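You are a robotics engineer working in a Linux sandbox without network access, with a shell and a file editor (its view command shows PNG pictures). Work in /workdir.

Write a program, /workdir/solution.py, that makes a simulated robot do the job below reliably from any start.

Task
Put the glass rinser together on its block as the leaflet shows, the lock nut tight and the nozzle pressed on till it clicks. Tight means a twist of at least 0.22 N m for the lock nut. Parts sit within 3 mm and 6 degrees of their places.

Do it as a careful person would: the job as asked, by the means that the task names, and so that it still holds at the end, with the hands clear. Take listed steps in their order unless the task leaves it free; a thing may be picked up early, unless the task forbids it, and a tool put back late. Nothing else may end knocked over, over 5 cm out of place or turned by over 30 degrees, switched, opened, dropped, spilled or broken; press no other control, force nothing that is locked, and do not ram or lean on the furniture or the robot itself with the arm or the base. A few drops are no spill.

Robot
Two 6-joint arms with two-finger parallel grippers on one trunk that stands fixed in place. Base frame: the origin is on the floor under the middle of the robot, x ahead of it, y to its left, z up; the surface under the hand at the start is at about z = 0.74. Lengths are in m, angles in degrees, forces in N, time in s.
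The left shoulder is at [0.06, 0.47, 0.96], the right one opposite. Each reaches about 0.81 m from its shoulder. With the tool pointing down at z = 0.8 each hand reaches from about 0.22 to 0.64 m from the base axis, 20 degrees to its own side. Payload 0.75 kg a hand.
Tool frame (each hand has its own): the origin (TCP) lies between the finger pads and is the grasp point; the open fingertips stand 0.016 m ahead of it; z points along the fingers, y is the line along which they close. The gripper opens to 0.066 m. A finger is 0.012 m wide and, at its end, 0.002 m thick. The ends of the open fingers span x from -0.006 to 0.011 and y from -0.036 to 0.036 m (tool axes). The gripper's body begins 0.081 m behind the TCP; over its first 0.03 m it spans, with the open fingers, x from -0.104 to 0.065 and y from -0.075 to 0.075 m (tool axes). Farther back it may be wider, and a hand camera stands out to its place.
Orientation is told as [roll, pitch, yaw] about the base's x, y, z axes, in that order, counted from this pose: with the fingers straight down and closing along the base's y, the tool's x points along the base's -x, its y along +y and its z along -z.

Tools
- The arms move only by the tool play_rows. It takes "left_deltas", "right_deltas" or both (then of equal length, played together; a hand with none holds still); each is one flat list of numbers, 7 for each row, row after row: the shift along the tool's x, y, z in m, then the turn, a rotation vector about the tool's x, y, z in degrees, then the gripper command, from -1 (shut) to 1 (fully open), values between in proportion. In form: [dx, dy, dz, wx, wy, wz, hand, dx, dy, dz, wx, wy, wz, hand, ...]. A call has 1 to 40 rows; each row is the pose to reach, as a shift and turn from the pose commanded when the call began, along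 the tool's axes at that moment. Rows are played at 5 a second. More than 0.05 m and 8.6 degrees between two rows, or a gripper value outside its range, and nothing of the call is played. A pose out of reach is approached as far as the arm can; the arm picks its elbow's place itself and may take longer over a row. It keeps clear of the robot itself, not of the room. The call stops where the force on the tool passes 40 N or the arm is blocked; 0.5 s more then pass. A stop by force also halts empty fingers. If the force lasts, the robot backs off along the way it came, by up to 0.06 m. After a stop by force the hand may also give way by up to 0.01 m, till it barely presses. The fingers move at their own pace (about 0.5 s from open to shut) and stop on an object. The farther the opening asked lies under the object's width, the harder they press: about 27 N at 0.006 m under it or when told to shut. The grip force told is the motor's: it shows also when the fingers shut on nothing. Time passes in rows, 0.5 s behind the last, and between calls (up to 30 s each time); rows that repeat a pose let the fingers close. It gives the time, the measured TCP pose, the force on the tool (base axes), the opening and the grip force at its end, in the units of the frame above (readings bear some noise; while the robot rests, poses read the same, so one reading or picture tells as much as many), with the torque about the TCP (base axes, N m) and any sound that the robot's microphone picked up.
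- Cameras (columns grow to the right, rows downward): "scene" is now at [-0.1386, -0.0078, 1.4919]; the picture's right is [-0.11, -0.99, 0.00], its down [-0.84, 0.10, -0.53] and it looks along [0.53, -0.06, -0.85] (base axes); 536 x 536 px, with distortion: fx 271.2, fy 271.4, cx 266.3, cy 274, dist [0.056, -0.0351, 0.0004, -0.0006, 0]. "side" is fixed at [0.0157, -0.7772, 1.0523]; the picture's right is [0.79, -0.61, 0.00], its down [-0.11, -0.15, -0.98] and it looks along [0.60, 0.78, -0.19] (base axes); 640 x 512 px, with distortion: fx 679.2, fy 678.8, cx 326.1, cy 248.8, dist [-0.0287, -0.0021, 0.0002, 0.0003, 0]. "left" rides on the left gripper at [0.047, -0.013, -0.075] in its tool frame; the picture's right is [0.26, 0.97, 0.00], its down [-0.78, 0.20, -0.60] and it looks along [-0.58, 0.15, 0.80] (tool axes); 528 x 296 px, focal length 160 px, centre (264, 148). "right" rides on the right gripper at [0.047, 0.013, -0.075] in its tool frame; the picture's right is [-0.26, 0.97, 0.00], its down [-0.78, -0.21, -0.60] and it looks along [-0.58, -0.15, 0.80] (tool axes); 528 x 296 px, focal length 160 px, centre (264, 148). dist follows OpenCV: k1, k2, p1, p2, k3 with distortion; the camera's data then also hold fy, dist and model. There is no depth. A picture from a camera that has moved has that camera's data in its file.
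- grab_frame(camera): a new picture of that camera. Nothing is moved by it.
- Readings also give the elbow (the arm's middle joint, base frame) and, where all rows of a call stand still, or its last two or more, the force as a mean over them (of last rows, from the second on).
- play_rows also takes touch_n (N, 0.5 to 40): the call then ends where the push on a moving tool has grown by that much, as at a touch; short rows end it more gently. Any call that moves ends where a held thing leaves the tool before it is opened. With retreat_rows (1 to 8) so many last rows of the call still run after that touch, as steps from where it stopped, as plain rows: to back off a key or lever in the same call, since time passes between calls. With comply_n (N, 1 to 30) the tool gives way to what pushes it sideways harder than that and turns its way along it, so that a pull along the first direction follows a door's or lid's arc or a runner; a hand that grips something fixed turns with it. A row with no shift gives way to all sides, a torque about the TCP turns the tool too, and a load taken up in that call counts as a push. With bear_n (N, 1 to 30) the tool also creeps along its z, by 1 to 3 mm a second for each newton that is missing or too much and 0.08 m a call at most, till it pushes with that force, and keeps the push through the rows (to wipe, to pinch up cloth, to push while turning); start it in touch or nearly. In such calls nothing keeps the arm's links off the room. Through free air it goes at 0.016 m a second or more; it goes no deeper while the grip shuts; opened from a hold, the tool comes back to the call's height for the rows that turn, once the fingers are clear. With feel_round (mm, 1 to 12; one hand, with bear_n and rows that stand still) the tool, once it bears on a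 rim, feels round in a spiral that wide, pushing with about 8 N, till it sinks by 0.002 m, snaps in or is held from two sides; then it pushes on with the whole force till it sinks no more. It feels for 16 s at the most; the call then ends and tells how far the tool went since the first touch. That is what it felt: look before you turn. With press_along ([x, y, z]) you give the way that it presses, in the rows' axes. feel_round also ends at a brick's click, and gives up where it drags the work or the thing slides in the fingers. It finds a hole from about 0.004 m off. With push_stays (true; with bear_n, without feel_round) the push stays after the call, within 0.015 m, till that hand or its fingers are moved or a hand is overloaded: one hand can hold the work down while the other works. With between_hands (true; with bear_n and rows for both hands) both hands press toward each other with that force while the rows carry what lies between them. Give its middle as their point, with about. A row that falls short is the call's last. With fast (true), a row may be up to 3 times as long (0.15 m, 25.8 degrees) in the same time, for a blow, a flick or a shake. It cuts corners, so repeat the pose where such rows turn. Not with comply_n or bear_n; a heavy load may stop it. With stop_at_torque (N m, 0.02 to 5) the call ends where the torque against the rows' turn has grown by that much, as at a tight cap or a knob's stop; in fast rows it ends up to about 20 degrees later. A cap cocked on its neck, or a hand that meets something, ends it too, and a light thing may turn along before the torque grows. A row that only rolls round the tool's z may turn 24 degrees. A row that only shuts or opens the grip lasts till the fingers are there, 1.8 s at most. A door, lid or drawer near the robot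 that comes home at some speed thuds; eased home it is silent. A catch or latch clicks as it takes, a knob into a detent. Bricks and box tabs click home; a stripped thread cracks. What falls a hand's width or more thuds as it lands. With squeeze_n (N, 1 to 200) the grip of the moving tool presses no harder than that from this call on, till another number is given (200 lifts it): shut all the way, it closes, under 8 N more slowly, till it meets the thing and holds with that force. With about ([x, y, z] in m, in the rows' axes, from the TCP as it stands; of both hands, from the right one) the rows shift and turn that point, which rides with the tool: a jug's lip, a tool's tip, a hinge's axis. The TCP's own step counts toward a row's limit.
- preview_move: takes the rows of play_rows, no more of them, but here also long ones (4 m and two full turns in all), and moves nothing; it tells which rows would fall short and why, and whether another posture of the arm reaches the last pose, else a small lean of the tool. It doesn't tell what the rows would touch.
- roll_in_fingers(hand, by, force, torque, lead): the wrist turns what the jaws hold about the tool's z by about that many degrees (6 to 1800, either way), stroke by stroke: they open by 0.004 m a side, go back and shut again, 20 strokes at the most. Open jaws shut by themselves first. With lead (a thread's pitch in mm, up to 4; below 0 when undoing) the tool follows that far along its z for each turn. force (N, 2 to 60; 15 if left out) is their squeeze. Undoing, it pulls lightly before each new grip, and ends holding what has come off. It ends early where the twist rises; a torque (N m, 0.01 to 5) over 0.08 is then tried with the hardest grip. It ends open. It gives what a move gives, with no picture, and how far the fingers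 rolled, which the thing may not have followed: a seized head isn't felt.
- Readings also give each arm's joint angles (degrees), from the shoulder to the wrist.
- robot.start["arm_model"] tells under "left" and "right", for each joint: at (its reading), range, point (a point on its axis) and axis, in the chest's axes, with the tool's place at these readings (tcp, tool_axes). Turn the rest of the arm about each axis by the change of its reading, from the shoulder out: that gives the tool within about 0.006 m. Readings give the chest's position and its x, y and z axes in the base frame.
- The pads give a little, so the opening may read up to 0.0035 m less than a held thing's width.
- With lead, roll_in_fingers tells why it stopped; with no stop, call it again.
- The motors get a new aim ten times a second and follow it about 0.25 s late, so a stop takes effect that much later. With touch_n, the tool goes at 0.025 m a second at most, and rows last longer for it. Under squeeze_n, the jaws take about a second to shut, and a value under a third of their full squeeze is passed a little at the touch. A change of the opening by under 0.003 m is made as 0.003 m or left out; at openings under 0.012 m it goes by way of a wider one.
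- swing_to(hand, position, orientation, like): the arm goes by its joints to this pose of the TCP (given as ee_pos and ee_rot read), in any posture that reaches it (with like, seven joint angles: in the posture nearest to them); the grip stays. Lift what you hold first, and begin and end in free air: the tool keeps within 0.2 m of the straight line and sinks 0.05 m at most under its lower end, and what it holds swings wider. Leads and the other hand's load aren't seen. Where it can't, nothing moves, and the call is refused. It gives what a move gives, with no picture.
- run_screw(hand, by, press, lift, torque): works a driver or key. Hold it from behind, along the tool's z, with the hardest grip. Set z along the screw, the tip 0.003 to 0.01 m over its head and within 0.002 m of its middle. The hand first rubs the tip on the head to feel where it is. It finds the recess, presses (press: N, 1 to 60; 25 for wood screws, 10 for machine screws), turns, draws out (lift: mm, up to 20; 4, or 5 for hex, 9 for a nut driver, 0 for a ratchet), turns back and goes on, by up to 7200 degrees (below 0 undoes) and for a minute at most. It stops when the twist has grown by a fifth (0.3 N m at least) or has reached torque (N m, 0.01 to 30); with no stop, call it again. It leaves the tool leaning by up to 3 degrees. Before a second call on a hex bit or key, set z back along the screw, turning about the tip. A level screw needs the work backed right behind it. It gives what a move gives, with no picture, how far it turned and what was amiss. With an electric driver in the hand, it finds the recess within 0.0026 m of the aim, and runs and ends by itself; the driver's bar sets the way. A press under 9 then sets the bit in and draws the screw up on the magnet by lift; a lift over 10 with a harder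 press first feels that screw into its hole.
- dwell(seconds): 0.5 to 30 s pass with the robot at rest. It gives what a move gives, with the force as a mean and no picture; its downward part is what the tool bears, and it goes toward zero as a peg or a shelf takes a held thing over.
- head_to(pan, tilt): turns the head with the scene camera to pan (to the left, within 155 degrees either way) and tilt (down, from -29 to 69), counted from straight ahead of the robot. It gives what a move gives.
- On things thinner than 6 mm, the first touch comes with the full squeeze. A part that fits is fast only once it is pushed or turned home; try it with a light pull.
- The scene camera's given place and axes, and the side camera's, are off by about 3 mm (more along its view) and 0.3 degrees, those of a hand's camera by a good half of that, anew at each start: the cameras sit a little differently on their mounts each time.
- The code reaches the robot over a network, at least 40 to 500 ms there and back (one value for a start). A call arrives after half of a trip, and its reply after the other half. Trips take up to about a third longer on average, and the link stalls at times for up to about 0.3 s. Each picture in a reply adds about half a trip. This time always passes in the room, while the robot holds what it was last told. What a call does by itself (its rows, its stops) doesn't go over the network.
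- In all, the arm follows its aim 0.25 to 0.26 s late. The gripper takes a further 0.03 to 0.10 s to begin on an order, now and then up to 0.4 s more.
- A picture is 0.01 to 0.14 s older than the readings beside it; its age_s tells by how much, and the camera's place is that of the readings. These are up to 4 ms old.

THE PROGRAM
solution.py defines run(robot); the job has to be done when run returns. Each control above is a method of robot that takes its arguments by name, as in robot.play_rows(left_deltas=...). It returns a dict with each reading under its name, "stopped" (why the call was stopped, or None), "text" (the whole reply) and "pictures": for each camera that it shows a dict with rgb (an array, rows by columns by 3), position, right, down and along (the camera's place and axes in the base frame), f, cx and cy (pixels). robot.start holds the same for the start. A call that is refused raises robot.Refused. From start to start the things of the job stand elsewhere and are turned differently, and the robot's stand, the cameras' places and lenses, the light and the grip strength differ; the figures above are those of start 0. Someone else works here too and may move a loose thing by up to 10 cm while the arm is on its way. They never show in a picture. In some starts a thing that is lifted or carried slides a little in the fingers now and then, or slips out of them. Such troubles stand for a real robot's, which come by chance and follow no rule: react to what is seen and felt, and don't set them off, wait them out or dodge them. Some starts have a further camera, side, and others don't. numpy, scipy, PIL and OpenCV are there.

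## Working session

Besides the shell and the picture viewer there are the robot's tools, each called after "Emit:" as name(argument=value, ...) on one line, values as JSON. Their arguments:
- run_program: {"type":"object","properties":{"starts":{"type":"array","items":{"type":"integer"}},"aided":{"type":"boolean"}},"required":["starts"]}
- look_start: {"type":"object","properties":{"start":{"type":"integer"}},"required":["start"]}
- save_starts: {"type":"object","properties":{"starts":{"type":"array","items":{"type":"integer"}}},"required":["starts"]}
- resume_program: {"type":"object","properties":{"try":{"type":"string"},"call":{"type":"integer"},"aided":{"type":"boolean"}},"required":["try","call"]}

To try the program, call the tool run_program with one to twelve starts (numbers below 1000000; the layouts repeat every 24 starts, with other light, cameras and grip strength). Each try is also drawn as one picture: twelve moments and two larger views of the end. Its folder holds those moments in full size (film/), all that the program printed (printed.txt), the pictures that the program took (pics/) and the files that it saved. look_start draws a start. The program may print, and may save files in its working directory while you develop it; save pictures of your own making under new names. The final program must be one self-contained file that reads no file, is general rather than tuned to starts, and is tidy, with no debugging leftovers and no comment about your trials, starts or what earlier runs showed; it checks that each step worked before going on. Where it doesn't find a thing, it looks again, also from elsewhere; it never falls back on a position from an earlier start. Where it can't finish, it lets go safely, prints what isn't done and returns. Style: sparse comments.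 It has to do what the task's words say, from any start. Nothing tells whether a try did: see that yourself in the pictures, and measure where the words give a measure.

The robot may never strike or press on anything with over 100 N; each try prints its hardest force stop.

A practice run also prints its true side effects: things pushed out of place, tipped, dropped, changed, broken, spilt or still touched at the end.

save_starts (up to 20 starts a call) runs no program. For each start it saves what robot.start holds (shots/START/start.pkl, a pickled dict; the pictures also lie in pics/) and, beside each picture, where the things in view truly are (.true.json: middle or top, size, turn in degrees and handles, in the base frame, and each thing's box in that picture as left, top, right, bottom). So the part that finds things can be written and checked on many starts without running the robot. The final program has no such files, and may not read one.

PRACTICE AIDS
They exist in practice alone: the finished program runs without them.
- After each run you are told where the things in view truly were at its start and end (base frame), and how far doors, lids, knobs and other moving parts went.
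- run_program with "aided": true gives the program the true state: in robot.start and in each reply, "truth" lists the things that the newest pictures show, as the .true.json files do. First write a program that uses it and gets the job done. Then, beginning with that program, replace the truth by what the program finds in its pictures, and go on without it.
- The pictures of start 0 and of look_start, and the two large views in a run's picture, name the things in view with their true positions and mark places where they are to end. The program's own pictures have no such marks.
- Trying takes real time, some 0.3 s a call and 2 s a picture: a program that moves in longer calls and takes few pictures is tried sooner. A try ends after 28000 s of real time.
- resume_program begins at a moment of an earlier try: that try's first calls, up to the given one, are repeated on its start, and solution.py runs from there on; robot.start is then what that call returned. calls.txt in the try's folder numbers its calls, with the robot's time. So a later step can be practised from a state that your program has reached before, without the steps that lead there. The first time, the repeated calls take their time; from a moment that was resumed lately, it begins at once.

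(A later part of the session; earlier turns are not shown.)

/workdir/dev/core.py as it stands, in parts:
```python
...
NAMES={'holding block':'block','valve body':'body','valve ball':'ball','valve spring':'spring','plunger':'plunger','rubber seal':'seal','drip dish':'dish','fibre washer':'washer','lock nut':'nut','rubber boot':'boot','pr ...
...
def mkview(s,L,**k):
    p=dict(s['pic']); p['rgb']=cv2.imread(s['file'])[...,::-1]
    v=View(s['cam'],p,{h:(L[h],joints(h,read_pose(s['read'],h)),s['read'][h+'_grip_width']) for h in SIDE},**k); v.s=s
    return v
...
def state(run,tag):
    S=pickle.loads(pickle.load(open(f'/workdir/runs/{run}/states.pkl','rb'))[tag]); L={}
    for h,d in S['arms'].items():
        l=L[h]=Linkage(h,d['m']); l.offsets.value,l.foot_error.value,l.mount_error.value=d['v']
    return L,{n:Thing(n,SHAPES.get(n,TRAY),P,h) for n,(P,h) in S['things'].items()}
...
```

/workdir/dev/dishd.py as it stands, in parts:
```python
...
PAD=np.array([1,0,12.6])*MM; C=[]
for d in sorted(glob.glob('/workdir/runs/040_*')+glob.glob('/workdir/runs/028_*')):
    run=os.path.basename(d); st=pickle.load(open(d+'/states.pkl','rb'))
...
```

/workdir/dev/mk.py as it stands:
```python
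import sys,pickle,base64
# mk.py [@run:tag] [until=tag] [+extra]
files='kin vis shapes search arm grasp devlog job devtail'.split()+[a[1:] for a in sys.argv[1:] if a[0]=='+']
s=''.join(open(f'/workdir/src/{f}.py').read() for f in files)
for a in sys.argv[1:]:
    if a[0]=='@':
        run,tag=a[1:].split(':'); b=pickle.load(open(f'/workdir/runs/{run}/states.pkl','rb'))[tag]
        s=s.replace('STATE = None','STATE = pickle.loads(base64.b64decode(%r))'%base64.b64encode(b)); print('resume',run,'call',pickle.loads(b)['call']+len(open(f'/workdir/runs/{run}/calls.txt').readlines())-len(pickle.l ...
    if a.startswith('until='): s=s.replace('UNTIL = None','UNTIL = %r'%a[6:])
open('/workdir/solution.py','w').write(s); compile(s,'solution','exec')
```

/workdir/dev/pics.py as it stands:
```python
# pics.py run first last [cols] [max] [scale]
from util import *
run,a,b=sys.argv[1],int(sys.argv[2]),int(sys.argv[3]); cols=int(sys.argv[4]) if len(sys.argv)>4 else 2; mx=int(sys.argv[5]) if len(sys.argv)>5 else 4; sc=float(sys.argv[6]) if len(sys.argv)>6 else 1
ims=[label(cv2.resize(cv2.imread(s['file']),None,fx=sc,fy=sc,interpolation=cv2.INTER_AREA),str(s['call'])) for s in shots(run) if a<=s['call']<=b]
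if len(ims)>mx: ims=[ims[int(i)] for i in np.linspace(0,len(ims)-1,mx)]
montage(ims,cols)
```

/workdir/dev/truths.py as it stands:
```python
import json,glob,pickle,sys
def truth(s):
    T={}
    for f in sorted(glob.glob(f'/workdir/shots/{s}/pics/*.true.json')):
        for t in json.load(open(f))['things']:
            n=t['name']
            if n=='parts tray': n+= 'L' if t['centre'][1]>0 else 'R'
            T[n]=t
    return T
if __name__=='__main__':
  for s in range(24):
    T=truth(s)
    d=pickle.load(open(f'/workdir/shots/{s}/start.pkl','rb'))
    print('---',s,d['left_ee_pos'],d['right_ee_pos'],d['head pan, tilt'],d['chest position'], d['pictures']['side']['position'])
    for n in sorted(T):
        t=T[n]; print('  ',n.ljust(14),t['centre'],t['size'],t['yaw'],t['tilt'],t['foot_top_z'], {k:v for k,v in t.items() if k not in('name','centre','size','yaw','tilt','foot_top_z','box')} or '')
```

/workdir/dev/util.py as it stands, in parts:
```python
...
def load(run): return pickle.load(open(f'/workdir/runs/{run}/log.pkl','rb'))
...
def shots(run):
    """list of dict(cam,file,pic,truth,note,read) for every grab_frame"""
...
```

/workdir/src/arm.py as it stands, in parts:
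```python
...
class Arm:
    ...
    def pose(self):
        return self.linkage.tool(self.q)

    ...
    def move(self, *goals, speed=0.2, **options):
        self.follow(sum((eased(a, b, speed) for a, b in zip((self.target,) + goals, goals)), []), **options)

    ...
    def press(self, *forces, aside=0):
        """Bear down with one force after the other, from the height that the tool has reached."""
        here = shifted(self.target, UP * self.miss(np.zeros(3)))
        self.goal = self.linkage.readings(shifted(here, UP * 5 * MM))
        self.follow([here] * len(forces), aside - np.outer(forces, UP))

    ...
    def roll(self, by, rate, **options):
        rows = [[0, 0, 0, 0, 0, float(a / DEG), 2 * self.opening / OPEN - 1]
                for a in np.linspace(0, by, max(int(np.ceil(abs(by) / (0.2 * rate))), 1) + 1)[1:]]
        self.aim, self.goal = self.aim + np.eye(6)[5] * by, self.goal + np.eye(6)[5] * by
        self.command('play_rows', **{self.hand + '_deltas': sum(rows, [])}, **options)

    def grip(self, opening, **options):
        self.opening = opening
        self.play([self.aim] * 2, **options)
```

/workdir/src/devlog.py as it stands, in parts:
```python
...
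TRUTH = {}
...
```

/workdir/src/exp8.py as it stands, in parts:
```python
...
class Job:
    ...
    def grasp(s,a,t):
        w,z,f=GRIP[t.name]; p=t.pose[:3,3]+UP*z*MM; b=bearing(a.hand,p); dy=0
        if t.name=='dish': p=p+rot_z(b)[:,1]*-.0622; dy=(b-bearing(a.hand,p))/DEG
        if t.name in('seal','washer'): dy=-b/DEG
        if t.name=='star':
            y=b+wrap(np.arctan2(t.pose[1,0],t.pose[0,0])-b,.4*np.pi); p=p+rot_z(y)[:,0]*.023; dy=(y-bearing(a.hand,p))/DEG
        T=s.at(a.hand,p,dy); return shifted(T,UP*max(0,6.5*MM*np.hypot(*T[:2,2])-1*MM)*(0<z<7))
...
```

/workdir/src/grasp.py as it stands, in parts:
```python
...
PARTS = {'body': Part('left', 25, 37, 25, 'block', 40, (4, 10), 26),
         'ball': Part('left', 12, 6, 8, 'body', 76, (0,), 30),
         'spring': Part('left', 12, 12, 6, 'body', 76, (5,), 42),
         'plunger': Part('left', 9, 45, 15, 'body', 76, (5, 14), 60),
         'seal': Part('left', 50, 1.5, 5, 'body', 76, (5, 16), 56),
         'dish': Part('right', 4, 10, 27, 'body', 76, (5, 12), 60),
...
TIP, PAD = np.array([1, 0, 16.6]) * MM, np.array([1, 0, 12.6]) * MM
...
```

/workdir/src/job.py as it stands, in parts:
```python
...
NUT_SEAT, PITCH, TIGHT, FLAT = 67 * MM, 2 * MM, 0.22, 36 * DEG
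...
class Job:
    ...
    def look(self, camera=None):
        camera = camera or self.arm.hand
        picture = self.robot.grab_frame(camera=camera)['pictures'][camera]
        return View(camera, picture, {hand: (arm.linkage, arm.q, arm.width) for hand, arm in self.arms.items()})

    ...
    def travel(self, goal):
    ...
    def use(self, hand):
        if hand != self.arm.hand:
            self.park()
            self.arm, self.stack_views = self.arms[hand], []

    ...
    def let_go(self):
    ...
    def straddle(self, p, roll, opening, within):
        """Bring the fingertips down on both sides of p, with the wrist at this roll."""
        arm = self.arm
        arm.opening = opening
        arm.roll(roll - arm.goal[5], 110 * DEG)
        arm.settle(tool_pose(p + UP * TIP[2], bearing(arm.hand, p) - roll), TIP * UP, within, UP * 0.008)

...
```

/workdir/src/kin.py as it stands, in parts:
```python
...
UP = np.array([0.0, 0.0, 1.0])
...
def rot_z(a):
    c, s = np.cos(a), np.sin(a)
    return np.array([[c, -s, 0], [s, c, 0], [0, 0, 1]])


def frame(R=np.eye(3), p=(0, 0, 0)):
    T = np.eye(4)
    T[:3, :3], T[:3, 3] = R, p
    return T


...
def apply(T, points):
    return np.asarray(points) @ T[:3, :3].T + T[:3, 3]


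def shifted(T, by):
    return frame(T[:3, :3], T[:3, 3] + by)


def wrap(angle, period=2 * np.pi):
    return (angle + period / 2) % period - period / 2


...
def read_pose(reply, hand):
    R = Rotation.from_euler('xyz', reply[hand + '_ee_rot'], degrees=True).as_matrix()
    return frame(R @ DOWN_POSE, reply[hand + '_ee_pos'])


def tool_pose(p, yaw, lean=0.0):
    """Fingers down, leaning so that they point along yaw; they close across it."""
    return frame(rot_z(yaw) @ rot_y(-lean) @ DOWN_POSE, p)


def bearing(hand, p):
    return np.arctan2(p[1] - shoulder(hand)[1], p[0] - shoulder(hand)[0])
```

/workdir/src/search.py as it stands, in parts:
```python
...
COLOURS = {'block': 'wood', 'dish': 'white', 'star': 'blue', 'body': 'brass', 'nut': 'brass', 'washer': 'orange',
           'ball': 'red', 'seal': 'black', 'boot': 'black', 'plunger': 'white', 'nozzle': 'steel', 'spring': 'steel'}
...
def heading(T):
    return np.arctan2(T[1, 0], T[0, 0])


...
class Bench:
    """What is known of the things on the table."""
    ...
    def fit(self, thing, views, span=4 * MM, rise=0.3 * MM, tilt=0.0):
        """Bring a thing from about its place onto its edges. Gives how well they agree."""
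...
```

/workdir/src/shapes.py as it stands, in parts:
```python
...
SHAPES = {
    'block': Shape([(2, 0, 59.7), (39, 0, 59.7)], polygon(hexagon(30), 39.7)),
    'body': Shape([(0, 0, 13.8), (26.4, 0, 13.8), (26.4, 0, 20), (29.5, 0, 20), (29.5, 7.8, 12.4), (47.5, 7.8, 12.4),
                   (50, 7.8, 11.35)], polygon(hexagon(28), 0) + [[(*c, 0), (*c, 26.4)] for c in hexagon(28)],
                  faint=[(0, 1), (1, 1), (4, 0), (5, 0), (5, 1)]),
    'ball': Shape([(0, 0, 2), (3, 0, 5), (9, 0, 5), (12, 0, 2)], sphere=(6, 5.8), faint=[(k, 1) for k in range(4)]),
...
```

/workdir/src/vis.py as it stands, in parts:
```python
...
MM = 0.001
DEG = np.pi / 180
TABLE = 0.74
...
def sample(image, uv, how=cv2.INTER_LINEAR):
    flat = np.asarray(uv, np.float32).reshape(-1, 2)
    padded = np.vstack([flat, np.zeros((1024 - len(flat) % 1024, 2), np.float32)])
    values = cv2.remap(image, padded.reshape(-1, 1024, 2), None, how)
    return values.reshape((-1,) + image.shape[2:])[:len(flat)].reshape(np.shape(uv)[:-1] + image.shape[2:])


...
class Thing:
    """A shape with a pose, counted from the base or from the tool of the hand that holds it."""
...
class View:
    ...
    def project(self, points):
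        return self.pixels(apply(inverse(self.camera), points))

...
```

```bash
cd /workdir/runs; for s in 85 86 89 90 91 94; do echo == $s; grep -B2 -A1 -E "^  search|moved\?" 040_start$s/dev.txt | grep -v '^--' | cut -c1-150 | head -12; done; echo; grep -A8 -B3 "plunger is not" 040_start94/dev.txt | cut -c1-190; grep -B3 -A3 "boot has been" 040_start90/dev.txt | cut -c1-170;  grep -B3 -A3 "nut has slipped" 040_start93/dev.txt | cut -c1-170
```

```text
== 85
STATE nozzle 506 t 1076
  NOT found nozzle <nozzle [463, -335, 756] [744, 768] t0 y-90.0> 44,17 37,16L 43,11L
  search [ 540. -300.  740.]
  NOT found nozzle <nozzle [463, -335, 756] [744, 768] t0 y-90.0> 43,30 44,19 43,20L
  search [ 420. -300.  740.]
  found nozzle at [ 463 -335  756] err [-3.1 -2.1 -0.5] tilt 0/0 77,34 52,16L 39,23L
== 86
  NOT found nozzle <nozzle [457, -188, 756] [744, 768] t0 y-88.0> 21,16L 18,15 6,0L
  NOT found nozzle <nozzle [457, -188, 756] [744, 768] t0 y-88.0> 53,11L 36,11L 35,11L
  search [ 540. -100.  740.]
  NOT found nozzle <nozzle [457, -188, 756] [744, 768] t0 y-88.0> 41,19 45,12L 52,6L
  search [540. 100. 740.]
  NOT found nozzle <nozzle [457, -188, 756] [744, 768] t0 y-88.0> 47,16L 39,8L 26,14L
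  search [ 420. -100.  740.]
  found nozzle at [ 457 -188  756] err [ 1.9 -0.7 -0.5] tilt 0/0 68,41 50,24L 51,19L
== 89
  stack seal 0.7875 at [339   0 798] err [-1.5  1.9 -0. ] tilt 0/0
  found dish at [ 602 -320  754] err [ 0.4  3.4 -0.1] tilt 0/0 77,57 21,37
  moved? nozzle
  found nozzle at [ 472 -338  756] err [197.3  19.9  -3.6] tilt 90/0 58,25L 51,28L 48,27L
STATE nozzle 533 t 1033
  NOT found nozzle <nozzle [472, -338, 756] [744, 768] t0 y-91.0>
  search [ 540. -300.  740.]
  found nozzle at [ 472 -338  756] err [-0.9  2.  -0.5] tilt 0/0 55,32 46,19L 48,11L
== 90
  stack seal 0.8162 at [348   0 798] err [-3.2  1.5  0. ] tilt 0/0
  found dish at [ 593 -315  754] err [-1.9  2.5  0.5] tilt 0/0 78,55
  moved? nozzle
  found nozzle at [ 463 -335  756] err [196.   21.8  -3.7] tilt 90/0 74,32L 67,31L 64,33L
== 91
STATE nozzle 581 t 1200
  NOT found nozzle <nozzle [463, -235, 756] [744, 768] t0 y-90.0> 12,13L 11,0L
  search [ 540. -300.  740.]
  NOT found nozzle <nozzle [463, -235, 756] [744, 768] t0 y-90.0> 32,29 32,24L 38,16L
  search [ 540. -100.  740.]
  found nozzle at [ 463 -235  756] err [ 1.6  2.7 -0.5] tilt 0/0 73,33 47,18L 40,23L
== 94
  found block at [502  41 760] err [ 5.2 -1.4 -0.4] tilt 0/0 yawerr 1 85,71
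  NOT found block <block [562, 55, 760] [740, 780] t0 y-100.0>
  search [300. 100. 740.]
  found block at [562  55 760] err [ 5.4 -1.2 -0.9] tilt 0/0 yawerr 14 91,60 22,29
  NOT found nozzle <nozzle [463, -233, 756] [744, 768] t0 y-93.0>
  NOT found nozzle <nozzle [463, -233, 756] [744, 768] t0 y-93.0> 47,15 32,14L 28,17L
  search [ 540. -100.  740.]
  found nozzle at [ 463 -233  756] err [ 5.7 -1.5 -0.5] tilt 0/0 73,23 55,21L 40,19L

  SEATED? plunger [47.2 48.  48.2 45.5 34.9 35.6] high 8.659 at [341  10 827] err [3.4 0.6 8.7] tilt 1/4
  stack block 0.6908 at [339  12 760] err [ 5.7 -2.   0. ] tilt 0/0 yawerr -1
  stack body 0.8325 at [340  11 791] err [ 5.1 -1.2  0. ] tilt 0/0 yawerr -1
MISHAP the plunger is not in its place
  SEATED? plunger [70.1 55.3 55.  41.3 40.9 37.1] high 0.2168 at [341  10 827] err [ 5.4 -1.8  0.2] tilt 2/4
  stack block 0.7858 at [339  12 760] err [ 5.4 -2.2  0. ] tilt 0/0 yawerr -1
  stack body 0.8163 at [340  11 791] err [ 5.  -1.1  0. ] tilt 0/0 yawerr -1
  stack plunger 0.7124 at [341  10 827] err [ 5.4 -1.8  0. ] tilt 2/4
STATE seal 264 t 526.1
  found seal at [538 257 755] err [ 3.8 -0.1  0.4] tilt 0/0 86,80 31,60 15,18
  hold cost 0.7715 clear, slant, lean, q5, opening, pad 4.805 0 0 -23.82 62 [0.  0.  1.5]
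  over seal 0.7725 at [538 257 755] err [3.7 0.  0.4] tilt 0/0
  found boot at [651 184 752] err [-4.5  3.1 -0. ] tilt 0/0 87,74 39,55L 38,54L
  hold cost 8.734 clear, slant, lean, q5, opening, pad 7.286 24 24 -37.09 39 [-0. -0.  9.]
  over boot 0.1125 at [642 234 752] err [  2.3 -46.3  -0. ] tilt 0/0
MISHAP the boot has been moved
  SEATED? boot [52.9 44.8 38.3 39.7 34.8 24.3 34.2] high 0.4535 at [642 234 752] err [-297.  -231.1   75.4] tilt 2/0
  stack plunger 0.4508 at [348   0 827] err [-5.8  3.5  0. ] tilt 7/4
  stack dish 0.7809 at [347   0 810] err [-2.6  2.6  0. ] tilt 0/0
  stack dish 0.6121 at [347   0 810] err [-1.   2.9  0. ] tilt 0/0
  stack washer 0.8452 at [347   0 805] err [-1.6  2.8  0.5] tilt 0/0
STATE nut_held 404 t 825.4
MISHAP the nut has slipped out
  SEATED? nut [54.] high -5.366 at [571 364 746] err [-227.1 -360.7   69.6] tilt 2/0
  stack body 0.7749 at [347   0 791] err [-1.8  3.2  0. ] tilt 0/0 yawerr -1
  stack plunger 0.6183 at [346   1 827] err [-1.6  2.6  0. ] tilt 3/4
```

```bash
cd /workdir/dev; cat > seatev.py <<'E'
from core import *
say=lambda *a:None
exec(open('/workdir/src/arm.py').read()); exec(open('/workdir/src/grasp.py').read())
order=list(PARTS); R={}
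for d in sorted(glob.glob('/workdir/runs/040_*')+glob.glob('/workdir/runs/028_*')):
    run=os.path.basename(d); st=pickle.load(open(d+'/states.pkl','rb')); SH=shots(run)
    for tag,done in (('ball','body'),('plunger','spring'),('seal','plunger'),('dish','seal'),('washer','dish'),('nut','washer'),('tighten_the_nut','nut'),('seat_the_boot' if 'seat_the_boot' in st else 'star','boot'),('nozzle','star')):
        if tag not in st: continue
        S=pickle.loads(st[tag]); L,T=state(run,tag); B=Bench(); B.things={n:t for n,t in T.items() if n!='leaflet'}; B.whites=S['whites']
        V=[mkview(s,L) for s in SH if s['call']<=S['call']][-2:] if 0 else [mkview(s,L) for s in [s for s in SH if s['call']<=S['call']][-2:]]
        tz=S['truth'][done]['centre']
        if abs(tz[1])>.03: continue
        for name,pos in ((done,1),(order[order.index(done)+1],0)):
            if name in ('ball','spring','nozzle'): continue
            part=PARTS[name]
            if pos: t=B[name]
            else:
                t=B.things[name]=Thing(name,SHAPES[name],frame(p=[*B[part.on].pose[:2,3],TABLE+part.seat*MM+(8*MM if name=='boot' else 0)]))
            e=B.fit(t,V,2.5*MM,1.5*MM,3*DEG)
            sh=t.shape; z,i,o=sh.levels[1 if name=='dish' else -1]; pts=np.array([rot_z(a)@[r,0,z] for a in np.arange(0,6.28,.2) for r in (0.3*i+.7*o,.5*i+.5*o)])
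            vals=[]
            for v in V:
                uv=v.project(apply(t.pose,pts)); ok=sample(v.clear,uv,cv2.INTER_NEAREST)>0
                f=B.hue if COLOURS[name]=='white' else B.likeness
                vals+=list(sample(f(v,COLOURS[name]).astype(np.float32),uv)[ok])
            R.setdefault((name,pos),[]).append((e,np.mean(vals)))
for k,v in sorted(R.items()): print(k,' '.join('%d/%d'%(e*100,c*100) for e,c in v))
E
python3 seatev.py
```

```text
('body', 1) 82/91 71/87 82/89 82/89 79/90 85/90 82/90 80/85 83/83 80/89 76/84 82/93 82/90 67/90 87/87 86/73 82/66 84/89 78/90 80/90 82/90
('boot', 0) 48/0 33/1 44/1 37/0 40/0 45/1 41/1 42/1 47/1 49/0 37/3 38/0 41/0 39/0 50/0 46/1
('boot', 1) 80/83 79/75 80/71 77/80 82/89 77/77 78/76 78/75 77/75 74/84 78/82 82/83 82/82 80/81 80/74
('dish', 0) 12/13 9/8 8/13 7/17 14/14 9/14 12/17 10/17 9/11 10/13 11/8 13/15 11/16 7/19 11/20 10/18 11/16
('dish', 1) 82/58 79/96 82/78 83/71 82/87 77/78 64/86 79/77 80/73 82/63 80/75 76/86 79/69 79/85 79/78 75/78 82/72
('nut', 0) 46/0 40/0 39/0 38/0 44/0 40/0 44/0 39/0 39/0 40/0 42/0 45/0 40/0 47/0 44/0 44/0 42/0
('nut', 1) 82/84 78/82 77/81 79/87 84/87 80/72 80/75 85/75 80/74 79/90 74/75 83/81 82/69 84/65 85/75 79/73
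('plunger', 0) 36/0 27/0 25/0 28/2 31/4 24/0 28/0 37/2 27/0 32/0 30/3 20/0 36/0 29/0 28/0 33/0 26/0 31/0 33/0
('plunger', 1) 71/95 55/94 55/92 65/91 73/96 56/95 66/95 68/96 63/93 67/94 67/87 57/90 73/95 70/91 60/91 69/96 62/87 68/95 70/93
('seal', 0) 44/0 36/0 26/0 37/0 45/0 37/0 31/0 33/0 36/0 48/0 38/0 26/0 47/0 32/0 29/0 43/0 31/0 45/0 29/0
('seal', 1) 40/83 83/83 83/82 90/87 88/88 87/87 85/85 88/83 86/84 86/89 88/83 87/86 89/85 90/83 42/67 85/87 81/81
('star', 0) 21/0 14/0 16/0 16/0 17/0 19/0 15/0 13/0 13/0 19/0 15/0 18/0 18/0 24/0 16/0
('star', 1) 77/0 76/0 73/0 72/0 79/0 54/0 63/0 74/0 74/0 78/0 74/0 71/0 73/0 74/0 70/0
('washer', 0) 27/0 26/0 26/0 30/0 28/0 39/0 34/0 35/0 37/0 31/0 35/0 32/0 31/0 39/0 33/0 25/0 43/0
('washer', 1) 87/54 84/61 86/73 91/64 86/59 81/73 84/78 91/66 88/76 85/61 86/71 87/62 89/74 90/78 92/68 88/68 90/76
```

```bash
cd /workdir/dev; cat > blockyaw.py <<'E'
from util import *
for r in sys.argv[1:]:
  for d in sorted(glob.glob(f'/workdir/runs/{r}_start*')):
    run=os.path.basename(d); out=[]; y0=None; last=0
    for i,(n,k,r,note) in enumerate(load(run)):
        for t in r.get('truth',[]):
            if t['name']=='holding block':
                if y0 is None: y0=t['yaw']; p0=np.array(t['centre'])
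                y=wrap(t['yaw']-y0,360); p=np.array(t['centre'])
                if abs(y-last)>3: out.append('%s %d'%(note['tag'][:7],y)); last=y
    print(run[9:],(p0[:2]*1e3).round(),'; '.join(out),'end',((p-p0)[:2]*1e3).round())
E
python3 blockyaw.py 040; grep -h shoved ../runs/040*/dev.txt | cut -c1-170
```

```text
84 [496. -68.]  end [-151.   72.]
85 [489. -62.] bring_t -7; tighten -12 end [-13.   5.]
86 [498.  85.] bring_t 25; tighten 21; tighten 17 end [-23.  -9.]
87 [487. -57.] bring_t -5 end [-148.   61.]
88 [581.  37.] bring_t -22 end [-20. -18.]
89 [503. -60.] bring_t -28; bring_t -34; tighten -39 end [-27.  16.]
90 [452. -68.]  end [-105.   69.]
91 [512.  45.] bring_t 9; put_the 14 end [-15.  -8.]
92 [543. -16.] bring_t -27 end [-201.   15.]
93 [502. -11.] bring_t -4 end [-155.   12.]
94 [502.  41.] bring_t 16; tighten 11; put_the 6 end [-28. -17.]
95 [487.  -6.] bring_t -10 end [-149.    7.]
  shoved [344.4 -65.  740. ] 0.8104 at [353 -59 810] err [-1.5 -1.7  0. ] tilt 0/0 <block [353, -59, 760] [740, 780] t0 y-94.0>
  shoved [487.2 -65.  739.9] 0.716 at [475 -57 810] err [-1.1 -2.5  0. ] tilt 0/0 <block [476, -57, 760] [740, 780] t0 y-95.0>
  shoved [332.1  82.9 740. ] 0.7126 at [337  81 810] err [ 1.2 -1.5  0. ] tilt 0/0 <block [336, 82, 760] [740, 780] t0 y-78.0>
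  shoved [500.   82.9 739.9] 0.7205 at [475  76 810] err [ 1.8 -1.2  0. ] tilt 0/0 <block [475, 76, 760] [740, 780] t0 y-76.0>
  shoved [342.9  41.3 740. ] 0.585 at [349  34 810] err [1.6 5.  0. ] tilt 0/0 <block [350, 35, 760] [740, 780] t0 y148.0>
  shoved [581.4  41.3 739.9] 0.7992 at [560  18 810] err [0.2 4.  0. ] tilt 0/0 <block [561, 19, 760] [740, 780] t0 y147.0>
  shoved [336.1 -56.9 740. ] 0.81 at [345 -55 810] err [-1.3  2.7 -0. ] tilt 0/0 <block [345, -55, 760] [740, 780] t0 y-119.0>
  shoved [501.4 -56.9 739.9] 0.7052 at [476 -44 810] err [-1.1  2.9 -0. ] tilt 0/0 <block [476, -44, 760] [740, 780] t0 y-119.0>
  shoved [342.9  47.6 740. ] 0.7303 at [349  42 810] err [-0.6  2.8  0. ] tilt 0/0 <block [349, 42, 760] [740, 780] t0 y-83.0>
  shoved [511.7  47.6 739.9] 0.7783 at [496  38 810] err [0.2 2.8 0. ] tilt 0/0 <block [497, 37, 760] [740, 780] t0 y-76.0>
  shoved [348.   39.8 740. ] 0.6987 at [348  38 810] err [ 4.7 -0.8  0. ] tilt 0/0 <block [348, 38, 760] [740, 780] t0 y-85.0>
  shoved [506.8  39.8 740. ] 0.7777 at [474  25 810] err [ 4.9 -1.3  0. ] tilt 0/0 <block [474, 24, 760] [740, 780] t0 y-91.0>
```

```bash
cd /workdir/runs; for s in 85 86 88 89 91 94; do awk '/^STATE put_the/{p=1} p' 040_start$s/dev.txt | grep "out of reach" | sed 's/.*can: //'; grep "  lean" 040_start$s/dev.txt | cut -c1-20 | tr '\n' ' '; grep "  lean" 040_start$s/dev.txt | tail -1 | cut -c20-300; done; python3 - <<'E'
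import pickle
L=pickle.load(open('/workdir/runs/040_start88/log.pkl','rb'))
for e in L[694:699]: print(e[0],e[2].get('left_ee_pos'),e[2].get('left_ee_rot'),e[2].get('left_contact_force'))
E
```

```text
row 31 (row 31: the arm would meet the robot's body; short by 0.011 m and 0.0 degrees)
  lean [-1.4 -1.8] <   lean [-1.3 -2.3] <   lean [ 0.9 -2. ] < <nut [346, 5, 813] [807, 819] t0 y-157.0> <boot [346, 5, 824] [816, 833] t2 y23.0> <plunger [346, 5, 827] [799, 854] t4 y-67.0> <star [347, 0, 839] [832, 847] t4 y-79.0> <nozzle [347, 3, 856] [843, 869] t4 y-47.0>
row 31 (row 31: the arm would meet the robot's body; short by 0.008 m and 0.0 degrees)
  lean [-0.2 -2. ] < <nut [330, 13, 813] [807, 819] t0 y31.0> <boot [330, 13, 827] [819, 835] t0 y92.0> <plunger [330, 12, 827] [799, 854] t3 y-32.0> <star [331, 8, 839] [832, 847] t3 y-67.0> <nozzle [329, 11, 856] [843, 869] t2 y-48.0>
row 31 (row 31: the arm would meet the robot's body; short by 0.012 m and 0.0 degrees)
  lean [-2.8 -2.1] <   lean [-5.6 -2.6] <   lean [-3.3 -5.2] < <nut [344, 6, 813] [807, 819] t0 y117.0> <boot [343, 6, 827] [819, 835] t0 y95.0> <plunger [342, 5, 827] [799, 854] t3 y115.0> <star [342, 2, 839] [833, 846] t3 y-69.0> <nozzle [341, 5, 856] [843, 869] t3 y-64.0>
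row 30 (row 30: the arm would meet the robot's body; short by 0.003 m and 0.0 degrees)
  lean [-1.1 -1.6] < <nut [338, 2, 813] [807, 819] t0 y85.0> <boot [337, 2, 824] [816, 832] t0 y-131.0> <plunger [337, 2, 827] [799, 854] t3 y-145.0> <star [338, -2, 840] [833, 846] t3 y-58.0> <nozzle [336, 0, 856] [843, 869] t3 y-54.0>
row 31 (row 31: the arm would meet the robot's body; short by 0.011 m and 0.0 degrees)
  lean [ 1.7 -0.8] < <nut [343, 9, 813] [807, 819] t0 y-135.0> <boot [344, 9, 827] [819, 835] t0 y-152.0> <plunger [344, 9, 827] [799, 854] t3 y-177.0> <star [348, 7, 839] [832, 847] t3 y-34.0> <nozzle [346, 9, 856] [843, 869] t3 y-59.0>
row 31 (row 31: the arm would meet the robot's body; short by 0.015 m and 0.0 degrees)
  lean [-0.1 -1.7] < <nut [343, 13, 813] [807, 819] t0 y163.0> <boot [343, 14, 827] [818, 836] t4 y9.0> <plunger [342, 13, 827] [799, 854] t2 y-168.0> <star [345, 12, 840] [834, 845] t2 y-15.0> <nozzle [342, 12, 856] [843, 868] t2 y-53.0>
play_rows [0.3312, 0.4644, 0.9339] [-3.4, -0.6, 0.0] [0.1, 0.5, 0.4]
play_rows [0.2693, 0.0417, 0.7909] [0.3, -27.3, 1.2] [-0.1, 0.6, 2.9]
play_rows [0.4806, 0.0279, 0.7855] [-0.3, -26.5, -1.4] [-12.8, 7.4, 3.5]
play_rows [0.4772, 0.0429, 0.7863] [-0.2, -27.2, 0.3] [5.8, -6.4, -3.7]
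play_rows [0.5742, 0.039, 0.9468] [-2.1, -29.3, -40.7] [-8.9, 7.0, -0.6]
```

```bash
cd /workdir/runs; for d in 028_start* 040_start*; do grep -h "  twists" $d/dev.txt | python3 -c "
import sys,re
for l in sys.stdin:
    v=[round(float(x)) for x in re.findall(r'-?\d+\.\d*',l.split(']')[0])]; print('${d}'[2:],len(v),*v[-14:],'idle',l.split('idle')[1].split()[0])"; done; grep -n "def tighten" -A16 ../bak/028/job.py | grep -v dev; grep -h stroke 040_start8[58]/dev.txt | cut -c1-100
```

```text
8_start72 7 0 16 24 32 34 42 52 idle 0.095
8_start73 9 0 12 28 30 35 33 31 27 29 idle 0.09
8_start74 7 0 30 34 32 38 42 48 idle 0.115
8_start75 9 0 16 20 28 32 32 40 38 46 idle 0.045
8_start77 5 0 30 44 44 52 idle 0.135
8_start79 5 0 30 36 46 46 idle 0.085
8_start80 9 0 34 31 34 38 32 29 16 23 idle 0.07
8_start81 10 0 11 36 21 19 10 28 44 48 51 idle 0.11
8_start82 8 0 23 34 33 43 38 33 31 idle 0.1
0_start85 4 0 50 62 34 idle 0.08
0_start86 4 0 43 34 36 idle 0.1
0_start88 5 0 10 42 39 45 idle 0.09
0_start89 4 0 52 58 66 idle 0.09
0_start90 6 0 27 26 48 56 46 idle 0.1
0_start91 6 0 28 21 43 48 45 idle 0.07
0_start94 35 15 18 12 16 15 11 14 17 21 24 27 34 31 33 idle 0.09
441:    def tighten(self, idle):
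442-        """Turn in small steps, bearing down so that the block does not turn along. Gives whether the nut is tight."""
443-        arm, twists, tight = self.arm, [0], False
444-        self.grip_nut(-90 * DEG)
445-        arm.press(5, 10, 15)
446-        while not tight and len(twists) < (35 if max(twists) > 0.15 else 20):
447-            arm.roll((2 if max(twists) > 0.12 else 5) * DEG, 10 * DEG)
448-            twists.append(arm.twist - idle)
449-            tight = min(twists[-3:]) > 1.5 * TIGHT or sum(twists[-8:]) / 8 > 1.25 * TIGHT
451-        arm.roll(-DEG, 10 * DEG)
452-        arm.press(10, 0, -3)
453-        return tight
454-
455-    def click(self):
456-        arm, foot = self.arm, self.held.pose[:3, 3]
457-        arm.move(shifted(arm.target, (self.axis - apply(arm.target, foot)) * [1, 1, 0]), speed=0.01)
  stroke 149.8 0.08 35.5 None
  stroke 150 0.06 37 None
  stroke 149.9 0.08 36.2 None
  stroke 149.8 0.12 35.5 None
  stroke 115 -0.11 36.7 stopped in row 31 (left hand): the torque grew by the amount asked; the comm
  stroke 151.8 0.07 35.3 None
  stroke 152 0.11 36.4 None
  stroke 151.9 0.07 36.7 None
  stroke 151.8 0.12 35.6 None
  stroke 110.5 -0.1 35.3 stopped in row 31 (left hand): the torque grew by the amount asked; the com
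```

```bash
cd /workdir/src; mkdir -p ../bak/040; cp kin.py vis.py shapes.py search.py arm.py grasp.py job.py ../bak/040/; cat ../dev/ed.py; cat > exp23.py <<'E'

def _cross(self):
    self.use('left')
    arm, top = self.arm, self.axis + UP * 0.095
    def st(tag):
        z=(apply(arm.pose, TIP)[2] - top[2]) / MM; f=arm.reply['left_contact_force']; tw=arm.twist
        self.look(); b=TRUTH['boot']
        say('X', tag, 'z %.1f' % z, f, tw, 'boot', round(b['centre'][2]*1e3), 't', b['tilt'], 'y', int(wrap(b['yaw']-TRUTH['nut']['yaw'],36)), 'pl', round(TRUTH['plunger']['centre'][2]*1e3))
    for rep in range(2):
        self.travel(tool_pose(top + UP * 0.05, bearing(arm.hand, top)))
        self.straddle(top + UP * 2 * MM, -40 * DEG, 0.018, 0.7 * MM); st('over')
        arm.move(shifted(arm.target, -UP * 5 * MM), speed=0.015); st('touch')
        arm.press(5, 10, 15, 20); st('press')
        for k in range(7):
            arm.roll(7 * DEG, 15 * DEG); st('roll')
        arm.press(10, 0, -3)
        arm.move(shifted(arm.target, UP * 8 * MM), speed=0.03); st('off')
        self.straddle(top - UP * 12 * MM, 0, 0.04, 0.7 * MM)
        arm.grip(0, squeeze_n=12); st('grip')
        arm.move(shifted(arm.target, UP * 9 * MM), speed=0.02); st('lift')
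        arm.roll(FLAT / 2, 20 * DEG); st('turn')
        arm.move(shifted(arm.target, -UP * 5 * MM), speed=0.015); st('down')
        self.let_go(); st('free')
    raise SystemExit
Job.cross_boot = _cross
E
python3 ../dev/mk.py @040_start91:seat_the_boot +exp23
```

```text
def sub(f,a,b):
    f='/workdir/src/'+f+'.py'; s=open(f).read(); assert s.count(a)==1,(f,a,s.count(a)); open(f,'w').write(s.replace(a,b))
def redef(f,name,new):
    """replace a function or method by name"""
    import re
    f='/workdir/src/'+f+'.py'; L=open(f).read().split('\n'); i=[k for k,l in enumerate(L) if re.match(r'\s*def %s\('%name,l)]; assert len(i)==1,(name,i); i=i[0]
    ind=len(L[i])-len(L[i].lstrip()); j=i+1
    while j<len(L) and (not L[j].strip() or len(L[j])-len(L[j].lstrip())>ind): j+=1
    while not L[j-1].strip(): j-=1
    if not new:
        while j<len(L)-1 and not L[j].strip(): j+=1
    open(f,'w').write('\n'.join(L[:i]+(new.strip('\n').split('\n') if new else [])+L[j:]))
resume 040_start91 call 501
```

Emit:
resume_program(try="040_start91", call=501, aided=true)

```text
start 91: the program ran to its end; ended at 1155 s after 80 calls; force stops 0; side effects: none; picture: runs/042_start91/film.png
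truly, at the start (base frame, m): holding block middle [0.512, 0.045, 0.76], turned -90.0 degrees; valve body middle [0.651, 0.257, 0.769], turned 179.0 degrees; valve ball middle [0.448, 0.286, 0.75], turned -54.0 degrees; valve spring middle [0.497, 0.413, 0.749], turned 94.0 degrees; plunger middle [0.448, 0.411, 0.767], turned -119.0 degrees; rubber seal middle [0.538, 0.257, 0.755], turned -90.0 degrees; drip dish middle [0.593, -0.215, 0.754], turned -90.0 degrees; fibre washer middle [0.538, 0.179, 0.754], turned -90.0 degrees; rubber boot middle [0.58, 0.426, 0.748], turned -63.0 degrees; press star middle [0.472, -0.123, 0.76], turned -90.0 degrees; lock nut middle [0.62, 0.205, 0.75], turned -90.0 degrees; spray nozzle middle [0.463, -0.235, 0.756], turned -90.0 degrees; parts tray middle [0.538, 0.255, 0.748], turned -90.0 degrees; parts tray middle [0.538, -0.175, 0.751], turned -90.0 degrees
truly, at the end (base frame, m): holding block middle [0.343, 0.008, 0.76], turned -105.0 degrees; valve body middle [0.343, 0.008, 0.791], turned 133.0 degrees; valve ball middle [0.342, 0.008, 0.776], turned -100.0 degrees; valve spring middle [0.342, 0.008, 0.791], turned 35.0 degrees; plunger middle [0.344, 0.007, 0.827], turned -169.0 degrees; rubber seal middle [0.343, 0.007, 0.798], turned -175.0 degrees; drip dish middle [0.343, 0.008, 0.81], turned -80.0 degrees; fibre washer middle [0.343, 0.008, 0.805], turned -90.0 degrees; rubber boot middle [0.343, 0.008, 0.824], turned -162.0 degrees; press star middle [0.472, -0.123, 0.76], turned -90.0 degrees; lock nut middle [0.343, 0.008, 0.813], turned -158.0 degrees; spray nozzle middle [0.463, -0.235, 0.756], turned -90.0 degrees; parts tray middle [0.538, -0.175, 0.751], turned -90.0 degrees; parts tray middle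 [0.538, 0.255, 0.748], turned -90.0 degrees
```

```bash
cd /workdir/runs; grep -E "^X|!|Error" 042*/dev.txt | cut -c1-150
```

```text
X over z 1.2 [-0.1, 0.3, 1.9] -0.04 boot 827 t 0 y 12 pl 827
X touch z -1.0 [-0.3, 1.4, 3.9] -0.07 boot 827 t 0 y 12 pl 827
X press z -3.1 [1.7, -4.0, 20.1] -0.03 boot 826 t 0 y 12 pl 827
X roll z -3.2 [0.9, -0.7, 20.0] 0.2 boot 826 t 0 y 6 pl 827
X roll z -3.2 [1.4, -4.5, 21.9] 0.2 boot 825 t 1 y 3 pl 827
X roll z -3.3 [0.7, -2.5, 22.1] 0.2 boot 825 t 1 y 1 pl 827
X roll z -6.1 [1.2, -0.5, 18.0] 0.2 boot 823 t 0 y -2 pl 827
X roll z -6.1 [-0.6, 1.6, 17.6] 0.22 boot 823 t 0 y -4 pl 827
X roll z -6.0 [1.3, -0.3, 17.7] 0.21 boot 823 t 0 y -4 pl 827
X roll z -6.0 [1.1, -1.3, 17.3] 0.23 boot 823 t 1 y -4 pl 827
X off z 2.2 [0.7, -2.4, -3.0] 0.06 boot 824 t 0 y -4 pl 827
X grip z -14.3 [3.6, -1.9, 6.1] 0.02 boot 824 t 0 y -4 pl 827
X lift z -7.3 [-0.1, 1.3, -5.5] -0.06 boot 831 t 1 y -4 pl 833
X turn z -6.1 [1.0, -1.0, -5.7] 0.18 boot 831 t 0 y -4 pl 833
X down z -9.7 [1.1, -2.0, 1.6] 0.07 boot 828 t 1 y -4 pl 829
X free z 32.6 [-0.1, 0.6, -2.0] 0.05 boot 825 t 1 y -4 pl 827
X over z 0.8 [-0.6, 1.2, 0.9] -0.06 boot 825 t 1 y -4 pl 827
X touch z -1.8 [0.4, -1.9, 3.1] -0.03 boot 825 t 0 y -4 pl 827
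X press z -3.6 [2.3, -5.5, 21.5] -0.02 boot 824 t 0 y -4 pl 827
X roll z -3.5 [2.3, -2.6, 20.2] 0.29 boot 824 t 0 y -4 pl 827
X roll z -3.5 [1.5, -3.6, 19.6] 0.24 boot 824 t 0 y -5 pl 827
X roll z -3.7 [1.3, -3.1, 21.9] 0.26 boot 824 t 0 y -5 pl 827
X roll z -3.7 [2.1, -2.8, 20.1] 0.27 boot 824 t 0 y -5 pl 827
X roll z -3.5 [-0.2, -1.6, 20.4] 0.24 boot 824 t 0 y -5 pl 827
X roll z -3.5 [-1.7, 3.0, 19.7] 0.28 boot 824 t 0 y -4 pl 827
X roll z -3.8 [-1.6, 2.3, 20.1] 0.23 boot 824 t 0 y -4 pl 827
X off z 5.0 [0.6, -0.3, -3.1] 0.06 boot 824 t 0 y -4 pl 827
X grip z -13.3 [1.4, -1.0, 4.8] 0 boot 824 t 0 y -4 pl 827
X lift z -9.8 [0.2, -1.2, -7.7] 0.04 boot 828 t 0 y -4 pl 830
X turn z -8.0 [2.0, -1.9, -7.4] 0.18 boot 829 t 0 y -4 pl 832
X down z -8.9 [0.4, 0.3, 1.7] 0.09 boot 828 t 0 y -5 pl 831
X free z 32.9 [1.9, -2.6, -1.7] 0.01 boot 824 t 0 y -4 pl 827
```

```bash
cd /workdir/dev; cat > yaws.py <<'E'
from core import *
T={}
for i,(n,k,r,note) in enumerate(load(sys.argv[1])):
    fresh=[NAMES.get(t['name']) for t in r.get('truth',[])]
    for t in r.get('truth',[]): T[NAMES.get(t['name'])]=t
    if 'left_ee_pos' in r: R=r
    if n=='grab_frame' and int(sys.argv[2])<=i<=int(sys.argv[3]): print(i,'hand %.0f'%(heading(read_pose(R,'left'))/DEG),R['left_grip_width'],R['left_finger_force'],*['%s%s %d z%d'%(p,'' if p in fresh else '?',T[p]['yaw'],round(T[p]['centre'][2]*1e3)) for p in ('block','body','nut','boot','plunger')])
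E
python3 yaws.py 042_start91 0 42; python3 pics.py 042_start91 26 42 3 6 0.8
```

```text
4 hand 166 0.0178 0.1 block -82 z760 body 154 z791 nut -136 z813 boot -124 z827 plunger -148 z827
6 hand 166 0.0178 0.4 block -82 z760 body 154 z791 nut -136 z813 boot -124 z827 plunger -147 z827
8 hand 166 0.0178 0.3 block -82 z760 body 154 z791 nut -136 z813 boot -124 z826 plunger -146 z827
10 hand 160 0.0178 0.4 block -83 z760 body 154 z791 nut -136 z813 boot -130 z826 plunger -149 z827
12 hand 152 0.0178 0.1 block -83 z760 body 154 z791 nut -136 z813 boot -133 z825 plunger -150 z827
14 hand 145 0.0176 0.1 block -83 z760 body 154 z791 nut -136 z813 boot -135 z825 plunger -150 z827
16 hand 138 0.0178 0.0 block -83 z760 body 154 z791 nut -136 z813 boot -138 z823 plunger -144 z827
18 hand 132 0.0178 0.0 block -83 z760 body 154 z791 nut -136 z813 boot -140 z823 plunger -149 z827
20 hand 124 0.0178 0.4 block -83 z760 body 154 z791 nut -136 z813 boot -140 z823 plunger -149 z827
22 hand 118 0.0176 0.1 block -83 z760 body 154 z791 nut -136 z813 boot -140 z823 plunger -149 z827
25 hand 117 0.0178 0.0 block -83 z760 body 154 z791 nut -136 z813 boot -140 z824 plunger -148 z827
30 hand 126 0.0254 12.1 block -83 z760 body 154 z791 nut -136 z813 boot -140 z824 plunger -148 z827
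32 hand 126 0.0254 11.7 block -83 z760 body 154 z798 nut -136 z820 boot -140 z831 plunger -147 z833
34 hand 109 0.0248 10.6 block -91 z760 body 146 z797 nut -144 z819 boot -148 z831 plunger -156 z833
36 hand 109 0.0248 10.5 block -91 z760 body 146 z794 nut -144 z815 boot -148 z828 plunger -156 z829
39 hand 108 0.0347 0.1 block -91 z760 body 147 z791 nut -143 z813 boot -147 z825 plunger -157 z827
```

View /workdir/dev/m.png

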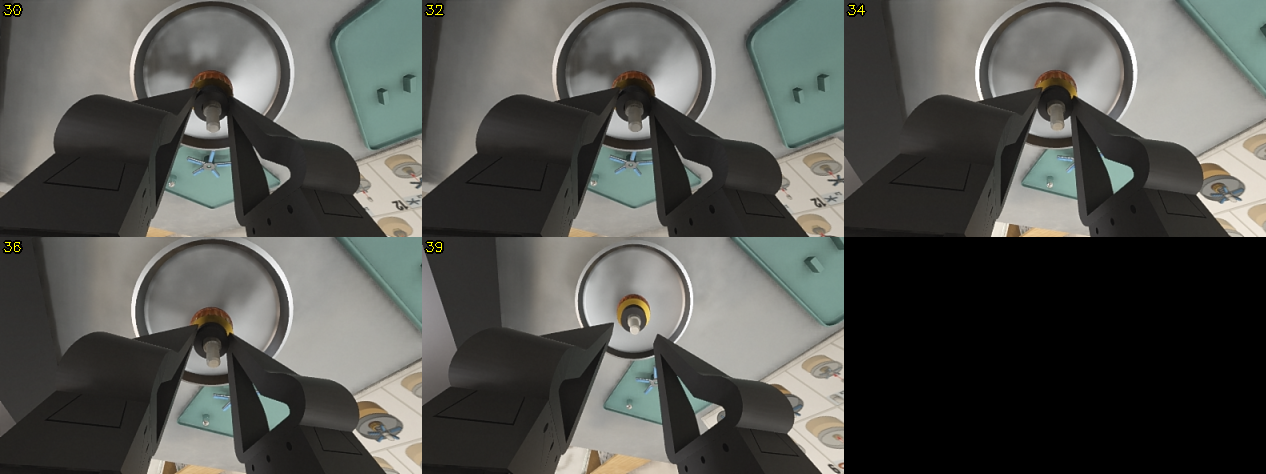

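```bash
cd /workdir/runs; grep "  press" 040*/dev.txt | cut -c1-75; python3 - <<'E'
import pickle
for s,tag in ((85,'tighten_the_nut'),(86,'tighten_the_nut'),(88,'seat_the_boot'),(89,'seat_the_boot')):
    L=pickle.load(open(f'/workdir/runs/040_start{s}/log.pkl','rb')); out=[]
    for i,e in enumerate(L):
        if e[3].get('tag')==tag and 'squeeze_n' in e[1]: out.append('%.1f/%.0f/%.1f'%(e[2]['left_grip_width']*1e3,e[2]['left_finger_force'],e[2]['time_s']-L[i-1][2]['time_s']))
    print(s,' '.join(out[5:32] if 'nut' in tag else out[:27]))
E
```

```text
040_start85/dev.txt:  press 12 [-1.7 -0.1 -1.5] [2.5, 2.4, 12.3] <nozzle [3
040_start86/dev.txt:  press 12 [-0.8 -0.3 -2.9] [-1.2, -1.2, 13.7] <nozzle 
040_start88/dev.txt:  press 12 [-1.4 -1.4 -2.3] [0.5, 0.2, 13.4] <nozzle [3
040_start89/dev.txt:  press 12 [-0.8 -1.5 -4. ] [0.1, -0.4, 12.8] <nozzle [
040_start91/dev.txt:  press 12 [ 0.6 -1.  -1. ] [0.9, 2.6, 15.6] <nozzle [3
040_start94/dev.txt:  press 12 [-0.9 -0.8 -5.5] [2.6, 2.1, 10.7] <nozzle [3
85 37.0/30/1.8 37.0/30/1.1 37.5/30/1.7 37.5/30/1.3 37.5/30/1.3 37.5/29/1.9 37.5/30/1.3 37.2/30/1.8 35.7/30/1.3 36.7/29/1.8 35.5/29/1.3
86 36.0/26/1.5 36.0/26/1.2 37.4/26/1.5 37.3/26/1.9 37.3/26/2.1 34.7/26/1.4 33.5/26/1.4 36.5/25/1.5 36.2/25/1.5 37.1/26/1.5 37.4/26/1.4 37.3/26/1.4 37.1/26/1.4 37.3/26/1.4 37.8/26/1.4 38.2/26/1.4 38.5/26/1.5 38.5/26/1.4 38.0/26/1.9 37.6/26/1.9 37.3/26/1.4 37.1/26/1.5 37.4/26/1.9 37.6/26/1.5 37.8/27/1.4 38.3/26/2.0 38.3/26/1.4
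88 24.8/6/2.3 24.8/6/1.8 25.2/4/1.8 25.6/4/1.9 25.2/6/2.5 24.5/9/1.8 23.8/4/1.9 26.3/5/1.6 25.9/7/2.4 25.6/9/2.0 25.6/7/2.3 24.8/7/2.3 24.8/6/2.4 25.6/4/1.7 25.9/3/1.9 25.9/6/1.8 26.3/4/1.8 25.9/6/2.4 25.9/6/2.4 25.2/7/1.9 24.8/6/2.2 25.2/3/1.8 25.6/6/1.8 25.9/4/1.8 26.3/4/1.8 25.9/7/2.3 26.3/4/1.6
89 25.5/4/2.0 26.1/4/1.6 25.8/5/1.5 25.5/7/1.5 26.7/5/1.4 27.3/4/1.6 25.8/6/1.6 25.5/6/1.6 25.2/7/1.6
```

```bash
cd /workdir/src; cat > exp23.py <<'E'

def _cross(self):
    self.use('left')
    arm = self.arm
    self.travel(tool_pose(self.axis + UP * 0.145, bearing(arm.hand, self.axis)))
    for name, z, sq, wide in (('nut', 69.5, 8, .05), ('nut', 69.5, 4, .05), ('boot', 82, 4, .038), ('boot', 82, 8, .038)):
        self.straddle(self.axis + UP * z * MM, -40 * DEG, wide, 0.7 * MM)
        self.look(); y0 = TRUTH[name]['yaw']; W, A = [], []
        for k in range(18):
            arm.grip(0, squeeze_n=sq); W.append(arm.width / MM); A.append(heading(arm.pose))
            arm.grip(wide); arm.roll(4 * DEG, 20 * DEG)
        self.look(); W = np.array(W); c = np.mean((np.median(W) - W).clip(-.8, .8) * np.exp(10j * np.array(A)))
        say('X', name, sq, W, 'start', wrap(A[0] / DEG - y0, 36), 'amp', abs(c), 'err', wrap(np.angle(c) / 10 / DEG - TRUTH[name]['yaw'], 36), 'drift', TRUTH[name]['yaw'] - y0, arm.reply['time_s'])
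    raise SystemExit
Job.cross_boot = _cross
E
python3 ../dev/mk.py @040_start91:seat_the_boot +exp23
```

```text
resume 040_start91 call 501
```

Emit:
resume_program(try="040_start91", call=501, aided=true)

```text
start 91: the program ran to its end; ended at 1765 s after 483 calls; force stops 0; side effects: gr nut is still touched; picture: runs/043_start91/film.png
truly, at the start (base frame, m): holding block middle [0.512, 0.045, 0.76], turned -90.0 degrees; valve body middle [0.651, 0.257, 0.769], turned 179.0 degrees; valve ball middle [0.448, 0.286, 0.75], turned -54.0 degrees; valve spring middle [0.497, 0.413, 0.749], turned 94.0 degrees; plunger middle [0.448, 0.411, 0.767], turned -119.0 degrees; rubber seal middle [0.538, 0.257, 0.755], turned -90.0 degrees; drip dish middle [0.593, -0.215, 0.754], turned -90.0 degrees; fibre washer middle [0.538, 0.179, 0.754], turned -90.0 degrees; rubber boot middle [0.58, 0.426, 0.748], turned -63.0 degrees; press star middle [0.472, -0.123, 0.76], turned -90.0 degrees; lock nut middle [0.62, 0.205, 0.75], turned -90.0 degrees; spray nozzle middle [0.463, -0.235, 0.756], turned -90.0 degrees; parts tray middle [0.538, 0.255, 0.748], turned -90.0 degrees; parts tray middle [0.538, -0.175, 0.751], turned -90.0 degrees
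truly, at the end (base frame, m): holding block middle [0.343, 0.008, 0.76], turned -81.0 degrees; valve body middle [0.343, 0.008, 0.791], turned 157.0 degrees; plunger middle [0.344, 0.007, 0.827], turned 121.0 degrees; drip dish middle [0.343, 0.008, 0.81], turned -56.0 degrees; fibre washer middle [0.343, 0.008, 0.805], turned -65.0 degrees; rubber boot middle [0.343, 0.008, 0.824], turned -132.0 degrees; press star middle [0.472, -0.123, 0.76], turned -90.0 degrees; lock nut middle [0.343, 0.008, 0.813], turned -132.0 degrees; spray nozzle middle [0.463, -0.235, 0.756], turned -90.0 degrees; parts tray middle [0.538, -0.175, 0.751], turned -90.0 degrees; parts tray middle [0.538, 0.255, 0.748], turned -90.0 degrees
```

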